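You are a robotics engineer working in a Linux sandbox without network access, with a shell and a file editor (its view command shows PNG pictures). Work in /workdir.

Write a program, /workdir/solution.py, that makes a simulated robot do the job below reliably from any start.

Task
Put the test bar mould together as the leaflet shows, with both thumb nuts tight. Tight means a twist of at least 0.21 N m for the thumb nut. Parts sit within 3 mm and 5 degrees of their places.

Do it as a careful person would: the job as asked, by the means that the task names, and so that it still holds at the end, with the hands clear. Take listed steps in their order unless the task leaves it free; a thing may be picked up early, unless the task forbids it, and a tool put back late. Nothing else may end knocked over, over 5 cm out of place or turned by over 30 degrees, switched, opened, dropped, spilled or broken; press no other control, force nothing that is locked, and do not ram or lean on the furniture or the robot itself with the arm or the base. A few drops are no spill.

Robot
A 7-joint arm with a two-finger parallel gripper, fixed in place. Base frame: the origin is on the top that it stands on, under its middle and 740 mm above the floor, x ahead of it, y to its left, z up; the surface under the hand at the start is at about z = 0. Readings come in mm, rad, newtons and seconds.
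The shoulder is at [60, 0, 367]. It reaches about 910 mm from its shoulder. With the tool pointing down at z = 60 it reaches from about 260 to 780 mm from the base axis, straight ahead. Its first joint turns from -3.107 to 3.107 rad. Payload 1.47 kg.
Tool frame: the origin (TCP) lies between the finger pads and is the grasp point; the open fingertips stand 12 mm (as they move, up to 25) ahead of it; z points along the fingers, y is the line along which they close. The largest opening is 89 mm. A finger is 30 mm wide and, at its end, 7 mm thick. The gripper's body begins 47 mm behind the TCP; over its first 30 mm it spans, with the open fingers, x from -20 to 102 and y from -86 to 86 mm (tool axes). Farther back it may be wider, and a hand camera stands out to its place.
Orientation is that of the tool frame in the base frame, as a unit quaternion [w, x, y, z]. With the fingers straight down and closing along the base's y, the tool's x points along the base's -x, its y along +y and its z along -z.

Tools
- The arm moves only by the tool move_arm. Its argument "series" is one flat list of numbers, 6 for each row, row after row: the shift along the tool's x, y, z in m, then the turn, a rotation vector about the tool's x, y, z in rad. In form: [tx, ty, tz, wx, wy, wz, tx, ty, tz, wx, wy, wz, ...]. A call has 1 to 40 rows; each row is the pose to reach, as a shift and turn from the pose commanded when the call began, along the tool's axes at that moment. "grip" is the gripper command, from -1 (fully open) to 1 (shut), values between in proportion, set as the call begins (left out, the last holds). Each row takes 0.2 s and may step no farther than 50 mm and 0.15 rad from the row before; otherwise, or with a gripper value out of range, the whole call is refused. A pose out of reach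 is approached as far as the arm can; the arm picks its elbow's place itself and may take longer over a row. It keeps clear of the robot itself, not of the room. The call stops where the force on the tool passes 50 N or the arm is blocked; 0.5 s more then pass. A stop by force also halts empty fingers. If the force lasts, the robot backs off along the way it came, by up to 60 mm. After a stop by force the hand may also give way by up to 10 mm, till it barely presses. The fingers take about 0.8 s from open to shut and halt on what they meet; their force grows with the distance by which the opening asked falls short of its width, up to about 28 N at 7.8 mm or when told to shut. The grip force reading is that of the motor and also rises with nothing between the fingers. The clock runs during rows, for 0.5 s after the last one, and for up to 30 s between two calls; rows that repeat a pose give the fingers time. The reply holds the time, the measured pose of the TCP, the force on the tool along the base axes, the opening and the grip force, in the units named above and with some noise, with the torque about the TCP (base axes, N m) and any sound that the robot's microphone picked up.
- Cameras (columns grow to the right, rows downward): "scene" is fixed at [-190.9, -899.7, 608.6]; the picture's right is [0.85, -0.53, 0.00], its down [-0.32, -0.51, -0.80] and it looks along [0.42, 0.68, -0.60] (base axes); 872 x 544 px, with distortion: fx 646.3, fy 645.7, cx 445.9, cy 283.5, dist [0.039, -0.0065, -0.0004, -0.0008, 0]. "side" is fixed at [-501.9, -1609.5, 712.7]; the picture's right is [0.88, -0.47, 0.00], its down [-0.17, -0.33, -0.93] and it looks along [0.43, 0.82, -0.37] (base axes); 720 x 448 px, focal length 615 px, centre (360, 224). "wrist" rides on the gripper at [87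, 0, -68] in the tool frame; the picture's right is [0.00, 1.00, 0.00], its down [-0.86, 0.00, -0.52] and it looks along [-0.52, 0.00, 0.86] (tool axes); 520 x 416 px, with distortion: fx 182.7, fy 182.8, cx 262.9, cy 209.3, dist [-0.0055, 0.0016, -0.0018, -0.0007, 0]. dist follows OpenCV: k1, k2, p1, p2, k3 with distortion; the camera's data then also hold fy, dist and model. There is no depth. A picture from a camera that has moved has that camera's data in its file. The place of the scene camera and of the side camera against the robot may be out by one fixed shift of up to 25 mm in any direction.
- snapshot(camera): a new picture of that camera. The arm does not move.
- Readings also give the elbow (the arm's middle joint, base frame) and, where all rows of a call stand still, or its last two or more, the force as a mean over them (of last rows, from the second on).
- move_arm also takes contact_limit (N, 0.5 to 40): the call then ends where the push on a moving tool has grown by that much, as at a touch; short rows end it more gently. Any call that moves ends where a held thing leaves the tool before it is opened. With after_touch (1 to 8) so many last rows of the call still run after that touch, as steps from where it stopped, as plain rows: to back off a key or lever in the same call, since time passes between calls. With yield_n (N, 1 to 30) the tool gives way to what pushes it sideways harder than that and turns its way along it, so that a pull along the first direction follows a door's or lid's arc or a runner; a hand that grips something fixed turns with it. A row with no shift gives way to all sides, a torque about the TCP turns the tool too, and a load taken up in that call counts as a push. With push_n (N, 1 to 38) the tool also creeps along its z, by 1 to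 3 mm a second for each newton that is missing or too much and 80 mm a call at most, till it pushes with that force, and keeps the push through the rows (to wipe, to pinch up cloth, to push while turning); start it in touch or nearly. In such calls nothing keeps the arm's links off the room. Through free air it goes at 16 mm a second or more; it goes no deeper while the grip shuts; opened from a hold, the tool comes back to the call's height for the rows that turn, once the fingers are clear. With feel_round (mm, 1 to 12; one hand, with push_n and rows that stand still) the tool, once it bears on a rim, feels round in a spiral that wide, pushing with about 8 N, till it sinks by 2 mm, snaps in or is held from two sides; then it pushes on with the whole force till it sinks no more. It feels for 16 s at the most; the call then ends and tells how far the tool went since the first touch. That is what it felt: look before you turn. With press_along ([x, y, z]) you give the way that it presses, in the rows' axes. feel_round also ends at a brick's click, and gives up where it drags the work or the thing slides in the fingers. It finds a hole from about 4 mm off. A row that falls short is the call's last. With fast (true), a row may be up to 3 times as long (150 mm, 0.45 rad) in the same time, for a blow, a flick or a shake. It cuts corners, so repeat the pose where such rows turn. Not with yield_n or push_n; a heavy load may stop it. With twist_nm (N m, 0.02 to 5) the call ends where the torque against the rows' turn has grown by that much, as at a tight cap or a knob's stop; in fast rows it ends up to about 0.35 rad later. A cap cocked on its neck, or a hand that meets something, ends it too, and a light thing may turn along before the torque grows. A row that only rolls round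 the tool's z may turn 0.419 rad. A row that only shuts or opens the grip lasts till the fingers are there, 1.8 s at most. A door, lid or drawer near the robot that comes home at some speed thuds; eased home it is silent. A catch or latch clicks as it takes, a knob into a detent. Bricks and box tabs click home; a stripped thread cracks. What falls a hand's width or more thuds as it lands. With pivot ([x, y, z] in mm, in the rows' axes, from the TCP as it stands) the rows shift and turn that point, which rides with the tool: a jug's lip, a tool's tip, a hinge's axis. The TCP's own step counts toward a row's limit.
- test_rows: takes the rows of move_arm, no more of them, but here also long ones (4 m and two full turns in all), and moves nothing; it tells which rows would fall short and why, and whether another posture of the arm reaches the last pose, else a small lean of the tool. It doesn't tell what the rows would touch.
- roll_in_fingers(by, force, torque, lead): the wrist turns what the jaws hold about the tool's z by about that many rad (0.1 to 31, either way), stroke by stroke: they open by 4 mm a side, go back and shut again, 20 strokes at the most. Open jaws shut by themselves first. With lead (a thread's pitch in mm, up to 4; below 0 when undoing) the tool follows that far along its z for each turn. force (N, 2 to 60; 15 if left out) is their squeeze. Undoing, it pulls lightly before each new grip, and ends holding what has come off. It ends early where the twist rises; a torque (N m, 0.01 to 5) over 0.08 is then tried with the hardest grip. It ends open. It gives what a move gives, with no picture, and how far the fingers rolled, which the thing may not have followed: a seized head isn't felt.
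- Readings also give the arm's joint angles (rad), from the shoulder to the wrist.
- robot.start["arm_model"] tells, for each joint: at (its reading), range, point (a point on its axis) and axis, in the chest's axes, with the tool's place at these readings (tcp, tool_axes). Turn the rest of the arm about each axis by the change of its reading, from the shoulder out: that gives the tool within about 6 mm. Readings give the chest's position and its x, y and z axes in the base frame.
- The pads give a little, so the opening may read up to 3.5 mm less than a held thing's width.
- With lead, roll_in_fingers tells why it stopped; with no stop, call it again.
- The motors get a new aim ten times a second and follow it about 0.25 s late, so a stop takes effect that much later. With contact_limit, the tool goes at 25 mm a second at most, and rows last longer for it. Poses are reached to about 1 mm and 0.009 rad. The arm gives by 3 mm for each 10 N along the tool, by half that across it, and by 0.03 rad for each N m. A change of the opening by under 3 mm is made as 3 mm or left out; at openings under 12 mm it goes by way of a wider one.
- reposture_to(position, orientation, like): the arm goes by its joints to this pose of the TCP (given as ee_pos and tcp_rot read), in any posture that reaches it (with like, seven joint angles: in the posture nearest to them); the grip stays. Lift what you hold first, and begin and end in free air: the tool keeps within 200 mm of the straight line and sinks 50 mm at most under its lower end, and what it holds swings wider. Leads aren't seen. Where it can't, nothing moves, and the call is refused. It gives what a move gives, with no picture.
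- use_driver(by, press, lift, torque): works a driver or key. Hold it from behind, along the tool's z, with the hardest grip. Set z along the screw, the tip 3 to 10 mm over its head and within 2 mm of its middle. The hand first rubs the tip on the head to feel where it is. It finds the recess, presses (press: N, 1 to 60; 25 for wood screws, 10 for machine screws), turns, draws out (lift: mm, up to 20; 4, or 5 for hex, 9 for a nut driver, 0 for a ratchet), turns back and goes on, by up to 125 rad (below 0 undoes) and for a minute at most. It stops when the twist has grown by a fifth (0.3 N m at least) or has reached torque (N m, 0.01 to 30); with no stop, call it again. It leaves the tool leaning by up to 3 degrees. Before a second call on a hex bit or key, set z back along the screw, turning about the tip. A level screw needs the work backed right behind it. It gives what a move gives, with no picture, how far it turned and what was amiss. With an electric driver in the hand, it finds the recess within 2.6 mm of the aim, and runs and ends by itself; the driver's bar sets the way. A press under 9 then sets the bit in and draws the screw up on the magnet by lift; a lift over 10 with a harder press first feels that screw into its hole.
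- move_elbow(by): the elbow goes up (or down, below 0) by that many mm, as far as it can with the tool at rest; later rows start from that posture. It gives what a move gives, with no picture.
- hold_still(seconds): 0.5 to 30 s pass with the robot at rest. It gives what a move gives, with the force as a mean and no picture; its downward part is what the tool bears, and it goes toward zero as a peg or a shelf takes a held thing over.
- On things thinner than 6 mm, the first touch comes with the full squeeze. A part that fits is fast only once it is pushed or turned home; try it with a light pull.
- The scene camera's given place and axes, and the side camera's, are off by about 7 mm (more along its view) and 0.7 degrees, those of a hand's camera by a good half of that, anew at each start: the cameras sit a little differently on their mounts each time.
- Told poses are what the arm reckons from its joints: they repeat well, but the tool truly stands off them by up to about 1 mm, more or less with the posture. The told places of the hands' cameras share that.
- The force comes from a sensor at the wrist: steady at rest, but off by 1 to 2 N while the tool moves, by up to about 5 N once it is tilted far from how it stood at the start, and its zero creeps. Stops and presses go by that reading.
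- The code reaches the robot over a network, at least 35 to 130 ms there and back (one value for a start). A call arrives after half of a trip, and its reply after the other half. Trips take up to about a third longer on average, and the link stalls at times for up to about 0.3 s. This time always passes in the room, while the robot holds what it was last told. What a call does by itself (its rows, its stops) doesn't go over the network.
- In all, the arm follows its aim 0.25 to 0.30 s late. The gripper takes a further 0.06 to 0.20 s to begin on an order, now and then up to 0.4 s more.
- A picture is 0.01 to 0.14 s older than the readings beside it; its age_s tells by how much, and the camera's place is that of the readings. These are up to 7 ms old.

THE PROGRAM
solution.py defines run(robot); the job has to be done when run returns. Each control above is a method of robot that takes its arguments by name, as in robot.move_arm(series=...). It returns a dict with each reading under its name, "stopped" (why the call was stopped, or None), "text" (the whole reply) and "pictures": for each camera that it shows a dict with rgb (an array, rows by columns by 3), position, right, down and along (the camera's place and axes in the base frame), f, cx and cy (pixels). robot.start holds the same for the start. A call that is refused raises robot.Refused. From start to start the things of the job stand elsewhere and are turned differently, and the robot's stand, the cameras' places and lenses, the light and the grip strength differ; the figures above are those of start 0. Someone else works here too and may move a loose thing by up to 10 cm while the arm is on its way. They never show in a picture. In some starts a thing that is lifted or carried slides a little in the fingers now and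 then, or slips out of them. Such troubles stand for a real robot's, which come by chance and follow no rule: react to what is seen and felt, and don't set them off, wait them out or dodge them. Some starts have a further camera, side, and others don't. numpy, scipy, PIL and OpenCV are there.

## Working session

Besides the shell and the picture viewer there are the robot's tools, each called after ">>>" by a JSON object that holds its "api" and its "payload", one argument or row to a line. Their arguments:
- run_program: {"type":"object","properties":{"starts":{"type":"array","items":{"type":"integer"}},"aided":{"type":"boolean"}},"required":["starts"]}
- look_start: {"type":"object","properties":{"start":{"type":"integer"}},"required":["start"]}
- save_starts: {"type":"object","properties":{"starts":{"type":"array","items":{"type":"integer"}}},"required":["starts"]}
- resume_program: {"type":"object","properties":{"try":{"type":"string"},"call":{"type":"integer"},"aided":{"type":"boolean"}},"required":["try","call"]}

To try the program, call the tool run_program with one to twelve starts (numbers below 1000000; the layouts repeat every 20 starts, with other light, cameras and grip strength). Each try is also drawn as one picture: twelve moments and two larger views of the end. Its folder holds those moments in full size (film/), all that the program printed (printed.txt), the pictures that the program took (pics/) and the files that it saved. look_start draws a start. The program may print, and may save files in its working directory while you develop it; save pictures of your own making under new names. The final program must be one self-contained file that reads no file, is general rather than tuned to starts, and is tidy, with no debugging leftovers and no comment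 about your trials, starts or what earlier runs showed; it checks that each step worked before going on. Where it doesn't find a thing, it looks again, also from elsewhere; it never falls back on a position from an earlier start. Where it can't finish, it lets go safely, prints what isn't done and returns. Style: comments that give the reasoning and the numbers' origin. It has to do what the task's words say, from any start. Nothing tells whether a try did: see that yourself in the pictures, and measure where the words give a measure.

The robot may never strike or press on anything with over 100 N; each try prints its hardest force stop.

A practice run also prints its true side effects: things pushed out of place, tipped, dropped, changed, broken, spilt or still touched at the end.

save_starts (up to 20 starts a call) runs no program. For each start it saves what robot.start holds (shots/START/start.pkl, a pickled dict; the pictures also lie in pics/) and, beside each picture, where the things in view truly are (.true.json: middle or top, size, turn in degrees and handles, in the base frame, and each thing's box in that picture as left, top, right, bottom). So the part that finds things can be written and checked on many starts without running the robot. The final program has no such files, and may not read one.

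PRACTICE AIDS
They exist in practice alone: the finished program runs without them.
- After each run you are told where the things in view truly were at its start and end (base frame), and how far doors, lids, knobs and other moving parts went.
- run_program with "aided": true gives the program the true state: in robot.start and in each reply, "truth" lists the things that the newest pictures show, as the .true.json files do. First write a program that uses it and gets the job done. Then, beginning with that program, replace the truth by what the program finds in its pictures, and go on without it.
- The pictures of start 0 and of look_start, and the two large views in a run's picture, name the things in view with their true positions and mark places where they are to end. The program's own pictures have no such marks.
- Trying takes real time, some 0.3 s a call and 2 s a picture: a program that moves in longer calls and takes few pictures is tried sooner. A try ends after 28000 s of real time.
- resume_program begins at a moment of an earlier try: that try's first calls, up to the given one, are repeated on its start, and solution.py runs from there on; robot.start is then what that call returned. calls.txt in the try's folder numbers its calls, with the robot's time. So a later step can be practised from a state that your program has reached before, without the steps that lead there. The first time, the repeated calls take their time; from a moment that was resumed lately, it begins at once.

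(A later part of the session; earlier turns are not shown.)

```bash
cd /workdir && cat src/e_scene.py
```

```text
# ----------------------------------------------------------------- the scene

TABLE = boxes((-1500, 1500, -1500, 1500, -50, 0))
# The stand's foot under the slab.
FOOT = boxes((-110, 80, -80, 160, 0, 68))
# A wall may stand right behind the leaflet's foot (in its frame).
WALL = boxes((-1000, 1000, 200, 300, 0, 1000))
# Well over the leaflet, which at 265 mm is the tallest thing on the table.
SURVEY_HEIGHT = 350.0
COUNTS = {shape: len(places) for shape, places in seats()}
# How far a part's pose may be off in its own axes before a fit, for fit().
ON_TABLE = (3, 3, 0, 0, 0, 0.03)
# From close by, the arm's errors also seem to lift and tilt things a little.
AS_SEEN = (3, 3, 1.5, 0.004, 0.004, 0.02)


class Scene:
    """What is known to be where, and the looking that tells it. `placed` lists the
    (shape, seat) of the parts in the mould, `lost` parts as they were last seen."""

    def __init__(self, robot, arm):
        self.robot, self.arm = robot, arm
        self.told_mount, self.mount = None, np.eye(4)
        self.plate = self.leaflet = self.holder = None
        self.loose, self.placed, self.lost = [], [], []
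        self.mould_in_doubt = False
        self.random = np.random.default_rng(0)

    def solids(self, *without):
        parts = [self.plate, self.leaflet, self.holder, *self.loose]
        return solids_of(part for part in parts if part and part not in without)

    def around(self, *parts):
        """What the hand must not touch when it handles some parts."""
        return joined(self.solids(*parts), self.leaflet.at @ WALL)

    def obstacles(self):
        # Until the leaflet is found, it may stand anywhere.
        return joined(TABLE, self.around(), solids_of(self.lost)) if self.leaflet else shifted(TABLE, z=275)

    def headroom(self):
        """The height at which fingertips and loads travel: 20 mm over the studs and the parts."""
        return max(STUD_TOP, highest(solids_of(self.loose + self.lost))) + 20

    def snapshot(self):
        return View(self.robot.snapshot(camera="wrist")["pictures"]["wrist"])

    def mounted(self, view):
        view.eye = view.told @ self.mount
        view.mask_hand(view.told @ inverse(self.told_mount), self.arm.opening)
        return view

    def look(self, past_load=True):
        view = self.mounted(self.snapshot())
        if past_load and len(self.arm.load):
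            view.mask(view.tool @ self.arm.load)
        # Pictures and readings place the tool up to 1 mm apart.
        view.to_arm = self.arm.tool @ inverse(view.tool)
        return view

    def look_at(self, target, away, earlier, slant):
        """A picture of a point from about `away` mm, if possible with the camera on
        another side than in the earlier views. A slant view tells heights better."""
        options = []
        for yaw, pitch, far in itertools.product(np.arange(12) * PI / 6, (0.3, 0, -0.3, -0.6), (1, 1.4)):
            tool = pointing_down(0, 0, 0, yaw, pitch)
            # The fingers hide the picture's lower part, so aim above its middle.
            tool[:3, 3] = target - carry(tool @ self.told_mount, [0, -0.3 * far * away, far * away])
            if clearance(tool @ self.arm.carried(), joined(self.obstacles(), stand_boxes(tool))) < 25:
                continue
            eye = carry(tool, self.told_mount[:3, 3])
            blind = hidden(eye, target + ring(0, 0, 0, 0.3 * away)[:, :3], joined(stand_boxes(tool), self.solids()), 70).mean()
            alike = [math.cos(yaw - heading(view.tool)) for view in earlier]
            cost = self.arm.strain(tool) + 6 * blind + 0.7 * sum(alike) + 2 * pitch ** 2 + 5 * far
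            if slant:
                # Some chance in the choice makes a second search differ from the first.
                close = [0.7 - np.linalg.norm(eye - view.eye[:3, 3]) / away for view in earlier]
                cost += 2.2 * pitch + 1.5 * max([0, *alike]) + 9 * max([0, *close]) + self.random.uniform(0, 0.5)
            options.append((cost, tool))
        for _, tool in sorted(options, key=lambda option: option[0])[:6]:
            try:
                self.arm.travel(self.obstacles(), tool)
                return self.look()
            except Setback:
                continue
        raise Setback("no place to look at %s from" % np.round(target))

    def look_from_sides(self, target, away, count=3, slant=True):
        """Some pictures of a point, as far as they can be had."""
        views = []
        for _ in range(count):
            with contextlib.suppress(Setback):
                views.append(self.look_at(target, away, views, slant))
        return views

    def look_round(self, x, y):
        """Three pictures from high above a place, a third of a turn apart. They
        also give a first calibration of the camera."""
        views, mounts, yaw = [], [], heading(self.arm.aim)
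        for turn in (0, 2 * PI / 3, -2 * PI / 3):
            self.arm.travel(self.obstacles(), pointing_down(x, y, SURVEY_HEIGHT, yaw + turn))
            views.append(self.snapshot())
            mounts.append(untwist(inverse(self.arm.tool) @ views[-1].told))
        self.told_mount = twist(np.mean(mounts, 0))
        self.mount = mount_by_fingers([self.mounted(view) for view in views])
        return [self.mounted(view) for view in views]

    def spot(self, shape, views, centre, radius, wanted=1, cell=2.0):
        """Up to `wanted` new parts of a shape that the views show, best first."""
        others, found, chosen = joined(SLAB, self.solids()), [], []
        for at, mistake in itertools.product(seek(shape, views, centre, radius, others, cell, 12 + 4 * wanted),
                                             [pose(), *MISTAKES.get(shape, [])]):
            part = Part(shape, at @ mistake)
            if self.plausible(part, views, others):
                # Plate and leaflet come first, when the camera's tilt is not yet well known.
                fit([part], views, (2 * cell, 2 * cell, 0, 0, 0, 0.1), others, mount=None if self.leaflet else self.mount)
                share, count = match(part, views, others)
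                # Few visible samples can match by chance.
                found.append((share * count / (count + len(shape.sketch) / 2), part))
        found.sort(key=lambda pair: -pair[0])
        for merit, part in found:
            # Shadows and the furniture's edges match up to 0.55, and 0.65 for the row's long lines.
            if merit > {ROW: 0.7, PLATE: 0.5, LEAFLET: 0.5}.get(shape, 0.6) and clearance(part.solids, solids_of(chosen)) > 0:
                chosen.append(part)
        print('spot', shape.name, wanted, ' '.join('%.2f' % m for m, p in found if p in chosen or clearance(p.solids, solids_of(chosen)) > 0)[:30])  #dev
        return chosen[:wanted]

    def plausible(self, part, views, others):
        """Not inside something else, and right in colour; a leaflet faces the plate."""
        if clearance(part.solids, joined(FOOT, others)) < -3:
            return False
        if part.shape is LEAFLET:
            return carry(inverse(part.at), self.plate.at[:3, 3])[1] < 0
        return right_colour(part, views, others)

    def find_plate(self):
        """Look round from above the hand's start, then from in front of the arm."""
        start = self.arm.aim[:2, 3]
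        self.arm.move(pointing_down(*start, SURVEY_HEIGHT, heading(self.arm.aim)), opening=FULL_OPENING)
        for place in (start, (380, 0), (300, -250), (300, 250)):
            views = self.look_round(*place)
            for self.plate in self.spot(PLATE, views, place, 520, cell=3):
                self.calibrate(views)
                return views
        raise Setback("the base plate was not found")

    def find_leaflet(self, views):
        for target in ([0, 0, 0], [0, 200, 0], [0, -200, 0]):
            views += self.look_from_sides(carry(self.plate.at, target), 400, 2, slant=False)
            self.calibrate(views)
            for self.leaflet in self.spot(LEAFLET, views, self.plate.at[:2, 3], 360, cell=4):
                self.note_fixtures()
                return
        raise Setback("the leaflet, which the hand has to keep clear of, was not found")

    def note_fixtures(self):
        # The forearm stays over the mould's height everywhere.
        self.arm.fixtures = joined(SLAB, shifted(TABLE, z=PLATE_TOP + BAR_HEIGHT), self.leaflet.solids, self.leaflet.at @ WALL)

    def orient_plate(self, views):
        """The outline leaves a half turn open; the short pins, which stand out
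        from the smooth top, settle it."""
        pins = np.array([[(x, y, PLATE_TOP + z) for z in (3, 8, 13)] for x, y in SHORT_PINS])
        turns = [self.plate.at, self.plate.at @ pose(yaw=PI)]
        contrasts = [cv2.GaussianBlur(view.tensor[..., ::2].sum(2), (0, 0), 1) for view in views]
        evidence = [sum(np.log(0.01 + np.sqrt(view.sample(busy, view.pixels(carry(at, pins)))).mean(1)).sum()
                        for view, busy in zip(views, contrasts)) for at in turns]
        print('pins', np.round(evidence, 1))  #dev
        self.plate.at = turns[int(np.argmax(evidence))]

    def lying(self, shape):
        return [part for part in self.loose if part.shape.kind is shape]

    def missing(self, shape):
        return COUNTS[shape] - len(self.lying(shape)) - sum(kind is shape for kind, _ in self.placed)

    def place(self, shape, seat):
        self.placed.append((shape, seat))
        self.plate.shape = assembled(self.placed)

    def collect(self, views, shape):
        """Add the missing parts of a shape that the views show."""
        if shape is not DIVIDER:
            self.loose += self.spot(shape, views, self.plate.at[:2, 3], 620, self.missing(shape))
            return
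        for row in self.spot(ROW, views, self.plate.at[:2, 3], 620):
            self.holder = Part(HOLDER, row.at)
            self.loose += [Part(DIVIDER, row.at @ at) for at in IN_HOLDER]

    def calibrate(self, views):
        """Solve for the camera's seat on the hand, with all that is found so far."""
        for _ in range(2):
            self.mount = fit([self.plate] + self.loose, views, ON_TABLE,
                             joined(SLAB, self.solids(self.plate, self.holder, *self.loose)), mount=self.mount)

    def survey(self):
        """Find the plate and the leaflet from high up, then the parts from lower down,
        with more views for as long as one is missing."""
        far, near = self.find_plate(), []
        self.find_leaflet(far)
        for again in (False, True, True):
            if any(map(self.missing, COUNTS)):
                near += [view for x, away in ((-320, 280), (0, 210), (320, 280))
                         for view in self.look_from_sides(carry(self.plate.at, [x, 0, 0]), away, 2, slant=again)]
                self.take_stock(far, near)
        self.outline_table()

    def outline_table(self):
        """The table reaches at least as far as the things on it."""
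        corners = [carry(box, [(x, y, -1) for x, y in oblong(1, 1)]) for box in self.solids()]
        self.arm.table = cv2.convexHull(np.vstack([SHOULDER, *corners])[:, :2].astype(np.float32))

    def take_stock(self, far, near):
        """The plainest parts come first: they improve the calibration that the others need."""
        self.calibrate(far + near)
        self.orient_plate(far[-2:] + near)
        for shape in filter(self.missing, (DIVIDER, STRAP, BLOCK, BAR, NUT)):
            self.collect(near, shape)
            self.calibrate(far + near)
        print('mount', six(self.mount), 'plate', show(self.plate.at), [self.missing(shape) for shape in COUNTS])  #dev

    def confirm(self, view, target, spread=ON_TABLE):
        """Fit a loose part and its neighbours in a new view. Those that should show
        but don't are taken off the list, to be searched for."""
        near = [part for part in self.loose if distance(part.at, target.at) < 200]
        for part in near:
            others, before = joined(SLAB, self.solids(part, self.holder)), part.at
            fit([part], [view], spread, others)
            share, count = match(part, [view], others)
            if part is target: print('confirm %.2f %d' % (share, count), six(inverse(before) @ part.at), len(near))  #dev
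            if part is not target:
                part.at = before
            if share < 0.55 and part is target or share < 0.3 and count > len(part.shape.sketch) / 2:
                print('lost', part.shape.name, show(before), '%.2f %d' % (share, count))  #dev
                part.at = before
                self.lose(part)
        if any(part not in self.loose for part in near):
            raise Setback("a part is no longer where it was")

    def lose(self, part):
        self.loose.remove(part)
        self.lost.append(part)

    def evidence(self, part, views, others):
        """Fit a guess at a fallen part. Gives by how many edge samples it beats the
        65 in a hundred that a wrong guess can match, and whether it rests on something."""
        shape, (length, width, height) = part.shape, part.shape.size
        rest = min([0, *LEANING.get(shape, [])], key=lambda pitch: abs(math.sin(pitch) + part.at[2, 0]))
        leans = np.abs(part.at[2, :3] - tilted(rest)[2, :3]).max() > 0.005
        fit([part], views, (4, 4, 4, leans * 6 / max(width, height), leans * 5 / max(length, height), 5 / length), others)
        if shape is LYING_NUT:
            # It is round, so its y can be taken to be level.
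            axis = pose(z=height / 2)
            part.at = part.at @ axis @ tilted(0, -math.atan2(*part.at[2, 1:3])) @ inverse(axis)
        if leans and clearance(part.solids, joined(FOOT, others)) > 3:
            # With nothing to lean on, it can only rest on the table.
            level = at_height(levelled(part.at) @ tilted(rest), shape.solids, 0)
            part.at = shifted(level, *(part.solids - level @ shape.solids)[0, :2, 3])
            return self.evidence(part, views, others)
        solid, (share, count) = joined(TABLE, FOOT, others), match(part, views, others)
        # It can't be inside anything, but for pins in its holes, its ends in slots and a millimetre's error.
        if overlap(part.solids, solid) > 0.25 or not right_colour(part, views, others):
            return -math.inf, False
        # Two more free angles always match a little better.
        return (count * (share - 0.65 - 0.04 * leans - 0.6 * spill(part, views)),
                clearance(part.solids, solid) < 3 and lowest(part.solids) > -3 and part.at[2, 2] > 0.6)

    def sifted(self, kind, views):
        """Some views with all left out that can't be a missing part of a kind."""
        others = joined(SLAB, self.solids())
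        alike = self.lying(kind) + [Part(kind, self.plate.at @ seat) for shape, seat in self.placed if shape is kind]
        return [view.only(kind.colour, solids_of(alike) if kind.colour in VIVID else others, others) for view in views]

    def recognise(self, kind, views, centre, radius, expected=None):
        """The parts of a kind that some views may show round a place, in any stance,
        best first. Round an `expected` one, they may also lean and lie higher up."""
        others = joined(SLAB, self.solids())
        views = self.sifted(kind, views)
        field = EdgeField(views, centre, radius, kind.radius + 25, np.arange(0, 100 if expected else 70, 3.0), others, 3)

        def rate(guesses, trust=1.0):
            return sorted(((trust * merit, rests, part) for part in guesses
                           for merit, rests in [self.evidence(part, views, others)]), key=lambda entry: -entry[0])

        def near(part):
            sway = np.array([1, 1, 0]) * (part.at[2, 2] < 0.9999) + [0, 0, 1]
            return [Part(part.shape, shifted(part.at @ twist(np.r_[0, 0, 0, turn * sway * 2 / part.shape.radius]), *shift * 2.5))
                    for shift, turn in self.random.normal(0, 1, (8, 2, 3))]

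        rated = rate(Part(shape, at @ mistake) for shape in STANCES[kind] for at in seek_fallen(shape, field, bool(expected))
                     for mistake in [pose(), *MISTAKES.get(shape, [])])
        # A fit can end on a neighbouring edge, so the best guesses are tried again from close by.
        for best in (4, 3, 2):
            rated = sorted(rated + rate(guess for _, _, part in rated[:best] for guess in near(part)), key=lambda entry: -entry[0])
        if expected:
            # It is believed over a near tie, such as between a lying block's two ends.
            rated += rate(near(expected), 1.25)
        rated = sorted(((merit, part) for merit, rests, part in rated if rests and merit > 10), key=lambda pair: -pair[0])
        print('recognise', kind.name, np.round(centre), len(views), [('%.0f' % m, p.shape.name[-7:], '%.2f' % match(p, views, others)[0], six(p.at)) for m, p in rated[:1] + [r for r in rated if r[1].shape is not rated[0][1].shape or distance(r[1].at, rated[0][1].at) > 6][:1]])  #dev
        for _, part in rated:
            if lowest(part.solids) < 3:
                part.at = at_height(part.at, part.shape.solids, 0)
        return [part for _, part in rated]

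    def add_found(self, parts):
        self.loose += parts[:1]
        self.lost = [part for part in self.lost if self.missing(part.shape.kind)]

    def glimpses(self, kind, views, centre, radius):
        """The places round a centre where some views seem to show a missing part of a kind."""
        if kind.colour in VIVID:
            return splashes(self.sifted(kind, views), centre, radius, joined(SLAB, self.solids()))
        return [part.solids[0, :3, 3] for part in self.recognise(kind, views, centre, radius)[:1]]

    def follow_up(self, kind, views, centre):
        """Look closely at each place where some views seem to show a missing part."""
        for place in self.glimpses(kind, views, centre, 330):
            print('glimpse', kind.name, place.round())  #dev
            if self.missing(kind):
                close = self.look_from_sides(place, 180)
                self.add_found(self.recognise(kind, close, place[:2], 40 + kind.radius / 2, Part(kind, pose(*place))))

    def search(self, shape):
        """Look for each lost part round the place where it was last seen: a person moves
        things by up to 100 mm, and they mostly fall less far. Those of a shape that are
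        still missing are sought all over the table."""
        for last in list(self.lost):
            kind, centre = last.shape.kind, last.at[:2, 3]
            if self.missing(kind):
                views = self.look_from_sides(np.r_[centre, 15 + last.shape.height / 2], 200)
                found = self.recognise(kind, views, centre, 115, last)
                self.add_found(found)
                if not found:
                    self.follow_up(kind, views, centre)
        for x in (0, -350, 350):
            if self.missing(shape):
                centre = carry(self.plate.at, [x, 0, 0])
                self.follow_up(shape, self.look_from_sides(centre, 300), centre[:2])

    def mould_in(self, views):
        """The mould's pose as some views have it. It stands loose, so it may have slid."""
        mould, others = Part(self.plate.shape, self.plate.at), joined(SLAB, self.solids(self.plate))
        slides = [pose(x, y, 0, yaw) for x, y, yaw in itertools.product((0, -5, 5), (0, -5, 5), (0, -0.05, 0.05))]
        share = refit(mould, views, AS_SEEN, others, self.plate.at @ slides, 0.7)
        print('plate', six(inverse(self.plate.at) @ mould.at), '%.2f %d' % match(mould, views[-1:], others))  #dev
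        if share < 0.55:
            self.mould_in_doubt = True
            raise Setback("the mould is not where it was")
        if distance(self.plate.at, mould.at) > 3 or angle_between(self.plate.at, mould.at) > 0.02:
            self.plate.at = pose(*mould.at[:2, 3], 0, heading(mould.at))
        return mould.at

    def find_mould_again(self):
        views, old = self.look_from_sides(self.plate.at[:3, 3], 280), self.plate.at
        mould, others = Part(self.plate.shape, old), joined(SLAB, self.solids(self.plate))
        found = seek(PLATE, views, old[:2, 3], 130, others) if views else []
        # The outline leaves a half turn open; the nearer heading is the likelier.
        starts = [min(at, at @ pose(yaw=PI), key=lambda at: angle_between(at, old)) for at in found]
        if refit(mould, views, ON_TABLE, others, [old] + starts, 0.8) < 0.55:
            raise Setback("the mould was not found again")
        print('mould again', show(old), show(mould.at))  #dev
        self.plate.at, self.mould_in_doubt = mould.at, False

    def sits(self, part, seat, views):
        """Whether some views show a part at a pose in the plate's frame. It is also
        looked for higher up and aslant, where it may have stuck."""
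        expected = self.mould_in(views) @ seat
        starts = [expected @ twist([0, 0, lift, 0, tilt, 0]) for lift in range(0, 33, 4)
                  for tilt in (0, 0.08, -0.08, 0.16, -0.16) if abs(tilt) * part.shape.length / 2 < lift + 2]
        share = refit(part, views, (1, 1, 1, 0.005, 0.01, 0.02), joined(SLAB, self.solids(part)), starts, 0.75)
        print('sits', part.shape.name, six(inverse(expected) @ part.at), '%.2f' % share)  #dev
        # The task allows 3 mm and 0.087 rad.
        return share > 0.5 and distance(part.at, expected) < 2.9 and angle_between(part.at, expected) < 0.06

    def seated(self, part, seat, views):
        """As sits(), but a second look from close by has the last word against a part."""
        return self.sits(part, seat, views) or self.sits(part, seat, self.look_from_sides((self.plate.at @ seat)[:3, 3], 170))

    def vacant(self, shape, places):
        """The seats still to fill. Those near the robot are the hardest, so they come
        first and get the choice of parts."""
        return sorted((seat for seat in places if not any(kind is shape and distance(at, seat) < 1 for kind, at in self.placed)),
                      key=lambda seat: (self.plate.at @ seat)[0, 3])

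    def inspect(self, shape):
        """Look at the parts of one step from three sides. Any that doesn't sit counts as loose again."""
        views = self.look_from_sides(carry(self.plate.at, [0, 0, PLATE_TOP]), 200)
        self.mould_in(views)
        for seat in [seat for kind, seat in self.placed if kind is shape]:
            self.placed = [entry for entry in self.placed if entry[1] is not seat]
            self.plate.shape = assembled(self.placed)
            self.loose.append(Part(shape, self.plate.at @ seat))
            if self.seated(self.loose[-1], seat, views):
                self.loose.pop()
                self.place(shape, seat)
            else:
                print('! unseated', shape.name)  #dev
                self.lose(self.loose[-1])
```

```bash
cd /workdir && ls runs | tail -22 && grep -v "^OFF\|^trip\|^confirm\|^plan\|^grip" runs/039*/log.txt | cut -c1-150 | head -70
```

```text
031_start2
031_start6
032_start12
032_start15
032_start16
032_start9
033_start16
034_start29
034_start32
034_start35
034_start36
035_start36
036_start36
037_start36
038_start25
038_start29
038_start38
038_start39
039_start38
040_start38
041_start38
042_start38
hand [0.37 0.30 -0.34|0.000 -0.016 0.000] 1.00 47 trip 80 4 4 0.0
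hand [0.83 0.90 -0.78|0.000 -0.002 -0.002] 0.59 44 
ERR take [ 0.     0.001 -0.003] hand [0.    0.016 0.   ] later [-0.     0.002 -0.002]
TRIAL V0 rep0 o 22.8 FELL -37 57.0 tilt [ 0.001  0.001 -0.001] 0.5:0.60 0.5:0.60 0.5:0.70 0.5:0.60 0.5:0.50
hand [0.68 0.84 -0.40|0.000 -0.013 -0.001] 0.95 43 trip 80 3 3 0.0
hand [0.44 0.80 -0.14|0.000 0.003 -0.002] 0.59 44 
ERR take [ 0.003 -0.001 -0.002] hand [-0.     0.013 -0.001] later [-0.    -0.003 -0.002]
TRIAL V1 rep0 o 22.8 FELL 69 3.0 tilt [-0.002  0.002 -0.004] -0.1:0.20 -0.1:0.40 -0.1:0.40 -0.2:2.80 -0.1:0.40 -0.1:0.20 -0.2:2.80 -0.1:0.10 -0.1:0.20
hand [0.29 0.28 -0.41|0.000 -0.013 0.000] 1.00 48 trip 80 4 4 0.0
hand [0.66 0.78 -0.84|0.000 -0.004 -0.002] 0.59 45 
ERR take [-0.     0.001  0.001] hand [0.    0.013 0.   ] later [-0.     0.004 -0.002]
TRIAL V2 rep0 o 22.4 FELL 68 3.0 tilt [-0.002 -0.     0.001] 0.5:0.40 0.6:0.70 1.5:0.00
hand [0.49 0.17 -0.32|0.000 -0.009 -0.001] 1.00 48 trip 80 4 4 0.0
hand [-1.41 0.53 -2.94|-0.000 0.093 -0.003] 0.74 45 
ERR take [ 0.002 -0.001  0.   ] hand [-0.     0.009 -0.001] later [-0.    -0.093 -0.002]
TRIAL V0 rep0 o 22.8 FELL 69 3.0 tilt [-0.001 -0.001 -0.   ] 0.6:1.30 0.6:1.40 1.6:0.30
hand [0.55 0.25 -0.42|0.000 -0.012 0.000] 1.00 48 trip 80 3 3 0.0
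hand [0.66 0.79 -0.31|0.000 0.001 0.001] 0.59 44 
ERR take [ 0.002 -0.003  0.004] hand [0.    0.012 0.   ] later [ 0.    -0.001  0.001]
TRIAL V1 rep0 o 22.8 FELL 69 11.0 tilt [ 0.004  0.002 -0.004] 0.4:1.20
hand [0.46 0.17 -0.05|0.000 -0.015 -0.000] 1.00 48 trip 80 4 4 0.0
hand [0.67 0.79 -0.32|-0.000 -0.002 0.004] 0.70 43 
ERR take [0.002 0.002 0.002] hand [-0.     0.015 -0.   ] later [0.    0.002 0.004]
TRIAL V2 rep0 o 22.4 STANDS -3 65.0 tilt [ 0.    -0.002  0.001] 0.5:0.80 0.5:0.90 1.7:0.20
TRIAL V2 rep1 o 22.8 FELL 69 4.0 tilt [ 0.001 -0.001  0.001] 1.7:0.90 1.7:0.90 2.5:-0.10
hand [0.57 0.22 -0.13|0.000 -0.017 -0.001] 1.00 47 trip 80 3 3 0.0
hand [0.80 0.66 -0.39|0.000 0.004 -0.002] 0.64 44 
ERR take [-0.001  0.002 -0.004] hand [-0.     0.017 -0.001] later [-0.    -0.004 -0.002]
TRIAL V0 rep0 o 22.8 FELL -36 57.0 tilt [0.002 0.003 0.001] 0.2:1.00 0.2:0.90 0.2:0.80 0.2:0.50
hand [0.56 0.71 -0.35|-0.000 -0.012 -0.002] 0.96 44 trip 80 3 3 0.0
hand [0.28 0.73 0.05|-0.000 -0.001 0.003] 0.60 43 
ERR take [-0.006 -0.003  0.001] hand [-0.     0.012 -0.002] later [0.    0.001 0.003]
TRIAL V1 rep0 o 22.8 FELL -37 65.0 tilt [-0.001  0.004 -0.001] -0.3:1.00
hand [0.69 0.83 -0.82|0.000 -0.020 -0.004] 0.94 44 trip 80 3 3 0.0
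hand [0.62 0.84 -0.24|0.000 -0.003 -0.003] 0.58 44 
ERR take [-0.002  0.001  0.002] hand [-0.     0.02  -0.004] later [-0.     0.003 -0.003]
TRIAL V2 rep0 o 22.4 FELL 69 3.0 tilt [ 0.001  0.002 -0.001] -0.1:0.90 -0.1:1.10 1.1:0.00
hand [0.62 0.21 -0.29|0.000 -0.016 -0.001] 1.00 48 trip 80 4 4 0.0
hand [0.77 0.49 -0.46|0.000 0.010 -0.004] 0.68 45 
ERR take [ 0.002  0.002 -0.004] hand [-0.     0.016 -0.001] later [-0.    -0.01  -0.004]
TRIAL V0 rep0 o 22.8 FELL -37 57.0 tilt [0.004 0.001 0.002] 0.4:0.90 0.4:0.90 0.4:1.10 1.4:0.20
hand [0.65 0.83 -0.72|0.000 -0.009 -0.003] 0.96 44 trip 80 3 3 0.0
hand [0.43 0.80 -0.13|0.000 0.003 -0.003] 0.59 44 
ERR take [ 0.004 -0.002  0.001] hand [-0.     0.009 -0.003] later [-0.    -0.003 -0.003]
TRIAL V1 rep0 o 22.4 FELL -38 57.0 tilt [ 0.001 -0.003  0.   ] -0.2:1.00
hand [0.59 0.73 -0.63|-0.000 -0.018 0.002] 0.94 44 trip 80 3 3 0.0
hand [0.54 0.48 0.03|-0.000 -0.003 0.000] 0.68 47 
ERR take [-0.004  0.002  0.005] hand [0.    0.018 0.002] later [-0.     0.003  0.   ]
TRIAL V2 rep0 o 22.8 FELL -37 57.0 tilt [ 0.002 -0.002 -0.001] 0.4:1.00 0.5:1.40 1.2:0.20
hand [-0.36 0.53 0.51|0.000 -0.003 -0.002] 0.94 45 trip 80 3 3 0.0
hand [-1.35 0.70 -3.26|-0.000 0.081 -0.005] 0.76 46 
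ERR take [-0.002  0.001 -0.001] hand [-0.     0.003 -0.002] later [-0.001 -0.081 -0.005]
TRIAL V0 rep0 o 22.4 FELL 67 4.0 tilt [-0.002  0.002 -0.001] -0.1:1.30 -0.1:1.40 1.1:0.30
hand [0.61 0.26 -0.03|0.000 -0.014 0.000] 1.00 48 trip 80 4 4 0.0
hand [-0.68 0.69 -3.35|-0.000 0.076 -0.004] 0.75 44 
ERR take [-0.003  0.002 -0.001] hand [0.    0.014 0.   ] later [-0.001 -0.076 -0.004]
TRIAL V1 rep0 o 22.8 STANDS -3 65.0 tilt [-0.001  0.002 -0.002] 0.4:1.00
TRIAL V1 rep1 o 22.8 STANDS -3 65.0 tilt [ 0.001  0.002 -0.004] 0.5:0.90 0.5:1.20
TRIAL V1 rep2 o 22.8 STANDS -2 65.0 tilt [-0.002  0.002 -0.004] 0.4:0.60 0.4:0.60 0.4:0.90 0.4:1.00
hand [0.60 0.15 -0.35|0.000 -0.016 -0.001] 1.00 48 trip 80 5 3 0.0
hand [0.51 0.77 -0.62|-0.000 -0.006 0.004] 0.69 43 
ERR take [0.004 0.001 0.003] hand [-0.     0.016 -0.001] later [0.    0.006 0.004]
TRIAL V2 rep0 o 22.4 FELL 68 6.0 tilt [ 0.001 -0.002 -0.002] 0.6:0.60 0.6:0.70 1.6:-0.30
hand [0.56 0.23 -0.25|0.000 -0.014 -0.001] 1.00 48 trip 80 3 3 0.0
hand [0.81 0.76 0.07|0.000 0.002 0.001] 0.60 44 
ERR take [0.004 0.003 0.002] hand [-0.     0.014 -0.001] later [ 0.    -0.002  0.   ]
TRIAL V0 rep0 o 22.8 FELL 69 3.0 tilt [-0.004  0.003 -0.002] 0.6:1.10 0.6:1.40 1.5:0.50
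hand [0.59 0.15 -0.40|0.000 -0.014 -0.001] 1.00 49 trip 80 4 4 0.0
hand [0.91 0.78 -0.69|-0.000 -0.004 0.003] 0.65 43 
ERR take [0.001 0.003 0.002] hand [-0.     0.014 -0.001] later [0.    0.004 0.003]
```

```bash
cd /workdir && grep -v "^OFF\|^trip\|^confirm\|^grip" runs/042*/log.txt | cut -c1-150 | head -60
```

```text
plan 2.7 divider on its side (500.0,-29.0,0.0|-47.0) [-13.01 0.00 -27.01|0.000 1.000 0.000] (-274.8,213.1,65.0|48.4) 0
strain [np.float64(1.2), np.float64(1.8)] 0.06 False
   stood 2.3 [445.0, 25.0, 65.0] 180.0 90 o 21.8 [ 0.1 -1.   0. ] True 1026.2
   yawed [447.0, 7.0, 60.0] -102.0 83 o 24.8 [ 0.  -0.6 -0.3] False 1030.1
   shut [446.0, 8.0, 60.0] -91.0 74 o 20.4 [ 0.2 -0.9 -0.5] False 1031.7
plan 1.8 divider on its side (466.0,-21.0,0.0|-92.0) [-13.01 0.00 -27.01|0.000 1.000 0.000] (-274.8,213.1,65.0|48.4) 0
strain [np.float64(1.2), np.float64(1.8)] 0.06 True
   stood 1.6 [445.0, 25.0, 65.0] 6.0 90 o 21.8 [ 0.2 -0.9  0.4] True 1074.2
   yawed [444.0, 10.0, 65.0] 74.0 80 o 24.5 [-0.1 -0.5 -0.7] False 1077.0
   shut [447.0, 11.0, 65.0] 89.0 70 o 6.1 [ 1.2 -0.3  1.6] False 1078.3
OK
plan 3.1 divider on its side (403.0,-36.0,0.0|39.0) [-13.01 0.00 -27.01|0.000 1.000 0.000] (-274.8,213.1,65.0|48.4) 0
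strain [np.float64(1.1), np.float64(1.3)] 0.03 False
   stood 2.3 [448.0, 25.0, 65.0] -8.0 90 o 21.8 [ 0.4 -0.7  0. ] True 1122.8
   yawed [442.0, 16.0, 66.0] 50.0 98 o 24.8 [ 0.2 -0.5 -0.7] False 1126.8
   shut [448.0, 16.0, 66.0] 87.0 98 o 6.1 [ 1.  -0.4  1.1] False 1128.1
OK
drag (381.0,14.0,0.0|10.0) [0.00 0.00 30.26|2.362 2.071 0.000] [15.  0.]
drawn (396.6,14.0,30.3|92.3) [ 0.  -0.9  4.9] None
drag (394.0,14.0,0.0|10.0) [0.00 0.00 30.26|2.364 2.069 0.000] [15.  0.]
drawn (410.7,14.7,30.1|91.9) [-0.6 -0.7  6. ] None
drag (407.0,14.0,0.0|10.0) [0.00 0.00 30.26|2.365 2.067 0.000] [15.  0.]
drawn (422.5,14.5,30.2|92.3) [-1.6  0.1  5.2] None
plan 7.9 divider on its side (419.0,14.0,0.0|10.0) [-13.01 0.00 -27.01|0.000 1.000 0.000] (-274.8,213.1,65.0|48.4) 0
strain [np.float64(1.2), np.float64(1.9)] 0.09 False
   stood 1.9 [443.0, 25.0, 65.0] -1.0 90 o 21.8 [ 0.3 -0.8  0.1] True 1255.7
   yawed [416.0, -9.0, 3.0] 43.0 90 o 24.5 [ 0.4 -0.5 -0.2] False 1259.7
   shut [416.0, -9.0, 3.0] 43.0 90 o 0.0 [ 0.3 -0.6 -0.9] False 1261.0
plan 3.0 divider on its side (416.0,-9.0,0.0|43.0) [-13.01 0.00 -27.01|0.000 1.000 0.000] (-274.8,213.1,65.0|48.4) 0
strain [np.float64(1.2), np.float64(1.8)] 0.06 False
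   stood 2.1 [445.0, 25.0, 65.0] 1.0 90 o 21.8 [ 0.1 -0.6  0.4] True 1306.1
   yawed [447.0, 8.0, 61.0] 77.0 96 o 24.8 [ 0.3 -0.4 -0.1] False 1310.0
   shut [446.0, 9.0, 61.0] 90.0 105 o 20.4 [ 0.6 -0.3 -0.5] False 1311.4
```

```bash
cd /workdir && mkdir -p bak/c9 && cp src/* bak/c9/ && cat fake.py && cat t27.py && cat core.py
```

```text
from core import *
import sys,time,io
class Fake:
    class Refused(Exception): pass
    def __init__(s,i):
        s.start=pickle.load(open(f'/workdir/shots/{i}/start.pkl','rb')); s.lim=np.array(s.start['arm_model']['range'])
        s.q=np.array(s.start['joint angles']); s.T=forward(s.q[None])[0][0]; s.gap=89; s.n=0; s.log=[]; s.width=0
    def reply(s):
        return dict(tcp_rot=np.roll(Rotation.from_matrix(s.T[:3,:3]).as_quat(),1),ee_pos=s.T[:3,3].copy(),force=[0,0,0],torque=[0,0,0],finger_gap=s.gap,stopped=None,text='every row is in reach',**{'joint angles':s.q})
    def move_arm(s,series,grip=None,**k):
        r=np.array(series).reshape(-1,6)*[1e3,1e3,1e3,1,1,1]; T0=s.arm.aim
        for x in r:
            s.T=T0@twist(x); q,c=postures(s.T,s.lim,SLAB)
            if len(q): s.q=q[np.abs(q-s.q).sum(1).argmin()]
        if grip is not None: s.gap=max(s.width,(1-grip)/2*89)
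        return s.reply()
    def test_rows(s,series): s.n+=1; return s.reply()
    def reposture_to(s,position,orientation,like):
        s.q=np.array(like); s.T=np.eye(4); s.T[:3,:3]=Rotation.from_quat(np.roll(orientation,-1)).as_matrix(); s.T[:3,3]=position; s.log.append(position); return s.reply()
def world(i):
    r=Fake(i); j=Job(r); r.arm=j.arm; sc=j.scene; sc.plate,sc.leaflet,sc.loose=truth(i)
    if sc.leaflet is None: sc.leaflet=Part(LEAFLET,sc.plate.at@pose(0,320-96.5))
    for p in sc.loose:
        if p.shape is BAR and carry(inverse(p.at),sc.plate.at[:3,3])[1]>0: p.at=p.at@pose(yaw=PI)
    d=[p.at for p in sc.loose if p.shape is DIVIDER]; sc.holder=Part(HOLDER,pose(*np.mean(d,0)[:2,3],0,heading(d[0])))
    sc.told_mount=NOM
    sc.outline_table(); sc.note_fixtures(); return r,j
if __name__=='__main__':
  for i in map(int,sys.argv[1:]):
    r,j=world(i); sc=j.scene; arm=j.arm; out=[]; t=time.time()
    for shape,places in seats():
        for seat in sorted(places,key=lambda at:(sc.plate.at@at)[0,3]):
            parts=[p for p in sc.loose if p.shape is shape]; part=parts[0]
            goals=[(0,seat)]+([(z/3,pose(z=z)@seat) for z in (4,8,12,15)] if shape is DIVIDER else [])
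            r.width=0; arm.grip(shape.opening); r.n=0
            with contextlib.redirect_stdout(io.StringIO()) as f: plan=j.planner.choose(parts,shape.alike(goals))
            msg=shape.name.split()[-1][:3]
            if plan:
                part,part.at,hold,goal=plan; msg+='%.0f'%float(f.getvalue().split()[1]); r.log=[]
                t0=time.time(); f2=io.StringIO()
                try:
                  with contextlib.redirect_stdout(f2):
                    j.travel(part.at@hold); msg+=':%d'%len(r.log); r.log=[]; arm.move(part.at@hold); r.width=shape.width; arm.grip(0); j.note_hold(part,hold); sc.loose.remove(part); j.rise()
                    aside=sc.plate.at@shifted(goal,x=-goal[0,3])@hold; o=aside[:2,3]-SHOULDER[:2]
                    arm.travel(sc.obstacles(),j.over(shifted(aside,*(25*o/np.linalg.norm(o))))); j.travel(sc.plate.at@goal@hold); msg+='%d'%len(r.log); arm.move(sc.plate.at@goal@hold)
                except Setback as e: msg+=' NOWAY'
                msg+=''.join('[%s]'%l.split()[1] for l in f2.getvalue().splitlines() if l.startswith('trip') and l.split()[1]!='80')+'/%.0fs'%(time.time()-t0)
                j.note_hold(None); j.rise()
            else: msg+=' NOPLAN'
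            if part in sc.loose: sc.loose.remove(part)
            sc.place(shape,seat)
            if shape is NUT:
                with contextlib.redirect_stdout(io.StringIO()) as f: a,b=j.planner.stroke(seat)
                msg+=' s%s/%.1f'%(f.getvalue().split()[1],angle_between(a,b))
            out.append(msg)
    print(i,round(time.time()-t),' '.join(out),flush=True)
from fake import *
# chains of turns from random fallen poses
def chain(i,shape,at,verbose=False):
    r,j=world(i); sc=j.scene; arm=j.arm
    for k,places in seats():
        if k is shape.kind: break
        for seat in places: sc.loose.remove(sc.lying(k)[0]); sc.place(k,seat)
    sc.loose.remove(sc.lying(shape.kind)[0]); part=Part(shape,at)
    if clearance(part.solids,joined(FOOT,sc.solids()))<1: return None
    sc.loose.append(part); msg=''
    while part.shape is not part.shape.kind and len(msg)<150:
        t=time.time(); r.width=0; arm.grip(part.shape.opening); f=io.StringIO()
        with contextlib.redirect_stdout(f):
            plan=j.planner.choose([part],j.planner.spare_places(part,True),True); turned=bool(plan)
            plan=plan or j.planner.choose([part],j.planner.spare_places(part))
            if not plan:
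                try: h,sh=j.planner.drag(part); part.at=shifted(part.at,*sh); msg+=' drag%s'%sh.round(); continue
                except Setback: msg+=' STUCK'; break
            part.at=plan.start; r.log=[]
            try:
                j.travel(part.at@plan.hold); arm.move(part.at@plan.hold); r.width=part.shape.width; arm.grip(0); j.note_hold(part,plan.hold); sc.loose.remove(part); j.rise(); r.log=[]
                g=sc.plate.at@plan.goal; j.travel(g@plan.hold); arm.move(g@plan.hold); r.width=0; j.release(g)
            except Setback as e: msg+=' '+str(e); break
        if turned: part.shape,part.at=part.shape.onto,part.at@part.shape.turn
        h=plan.hold; msg+=' %s%s(p%.2f,n%d,%.0fs)'%('T' if turned else 'R',f.getvalue().split()[1],math.asin(h[2,0]),len(r.log),time.time()-t)
    return msg
if __name__=='__main__':
    rg=np.random.default_rng(int(sys.argv[1]))
    for s in [x for v in STANCES.values() for x in v[1:]+[v[1].onto]]:
        if s.kind is not s: print(s.name,len(holds(s,True)),len(holds(s,False)))
    for shape in [x for v in STANCES.values() for x in v[1:]]:
        for n in range(3):
            m=None
            while m is None:
                i=rg.integers(20); p=truth(i)[0].at@pose(rg.uniform(-330,330),rg.uniform(-110,110),0,rg.uniform(0,7))
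                if 200<np.linalg.norm(p[:2,3]-SHOULDER[:2])<700 and p[0,3]>100: m=chain(i,shape,p)
            print(shape.name[:22],i,show(p),m,flush=True)
import glob,pickle
for _f in sorted(glob.glob('/workdir/src/[a-y]_*.py')): exec(compile(open(_f).read(),_f,'exec'))
np.set_printoptions(precision=3,suppress=True,linewidth=170)
def overlay(view,parts,others=None,sc=2,crop=None):
    im=cv2.resize(view.rgb[:,:,::-1],None,fx=sc,fy=sc,interpolation=cv2.INTER_CUBIC)
    m=cv2.resize(view.clear,None,fx=sc,fy=sc,interpolation=cv2.INTER_NEAREST)
    cs,_=cv2.findContours(m,cv2.RETR_LIST,cv2.CHAIN_APPROX_NONE); cv2.drawContours(im,cs,-1,(255,0,255),1)
    for p in parts:
        o=joined(solids_of(q for q in parts if q is not p),boxes() if others is None else others)
        pl,f,n,w=view.edges(p,1.5,o); at=view.pixels(carry(p.at,pl)); ok=(np.abs(((at-f)*n).sum(1))<1)&(w>.3)
        for u,k in zip(at,ok): cv2.circle(im,tuple(int(round(x*16)) for x in (u+.5)*sc-.5),16,(0,255,0) if k else (0,0,255),-1,cv2.LINE_AA,4)
    if crop: im=im[crop[1]*sc:crop[3]*sc,crop[0]*sc:crop[2]*sc]
    return im
import json,os
NOM=np.eye(4); NOM[:3,:3]=np.array([[0,1,0],[-0.8563,0,-0.5165],[-0.5165,0,0.8563]]).T; NOM[:3,3]=[86.6,0,-68]
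def load_view(png,opening=89,mount=None):
    p=json.load(open(png[:-4]+'.json')); p['rgb']=cv2.imread(png)[:,:,::-1].copy(); v=View(p)
    if mount is not None: v.eye=v.told@mount
    if 'wrist' in png: v.mask_hand(v.told@inverse(NOM),opening)
    return v
def wrist_files(run): return sorted(glob.glob(run+'/pics/*_wrist.png'),key=lambda f:int(os.path.basename(f).split('_')[0]))[1:]
def show(a): return '(%.1f,%.1f,%.1f|%.1f)'%(*a[:3,3],math.degrees(heading(a)))
NAMES={'slotted end bar':BAR,'clamp strap':STRAP,'divider strip':DIVIDER,'stop block':BLOCK,'thumb nut':NUT}
PLATES={1:(240,150,-90),5:(550,-240,180),7:(240,50,-90),9:(240,-150,-90),10:(240,-200,-90),15:(240,-150,-90)}
def truth(i):
    T={}
    for c in ['scene','wrist','side']:
        for t in json.load(open(f'/workdir/shots/{i%20}/pics/000_{c}.true.json'))['things']: T[(t['name'],tuple(t['centre']))]=t
    P=[];plate=leaf=None
    for t in T.values():
        x,y=t['centre'][:2]; a=math.radians(t['yaw'])
        if t['name'] in NAMES:
            sh=NAMES[t['name']]; P.append(Part(sh,pose(x,y,HOLDER_FLOOR if sh is DIVIDER else 0,a+(PI/2 if sh in (BAR,STRAP) else 0))))
        if t['name']=='mould base plate': plate=Part(PLATE,pose(x,y,0,a))
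        if t['name']=='leaflet': leaf=Part(LEAFLET,pose(x,y,0,a)@pose(0,-96.5))
    if plate is None: x,y,a=PLATES[i%20]; plate=Part(PLATE,pose(x,y,0,math.radians(a)))
    return plate,leaf,P
def start_of(run): return int(run.rstrip('/').split('start')[-1])
SH={s.name:s for s in (PLATE,HOLDER,LEAFLET,*[x for v in STANCES.values() for x in v+[v[1].onto]])}
def state(run,t): return pickle.load(open(f'{run}/state_{t}.pkl','rb'))
def pic_index(run,t): return sum(1 for l in open(run+'/calls.txt') if l.split()[-1]=='snapshot' and float(l.split()[1])<t+0.15)
def st_view(run,S,i,opening):
    f=wrist_files(run)[i]; p=json.load(open(f[:-4]+'.json')); p['rgb']=cv2.imread(f)[:,:,::-1].copy(); v=View(p); v.eye=v.told@S['m']; v.mask_hand(v.told@inverse(S['t']),opening); return v
```

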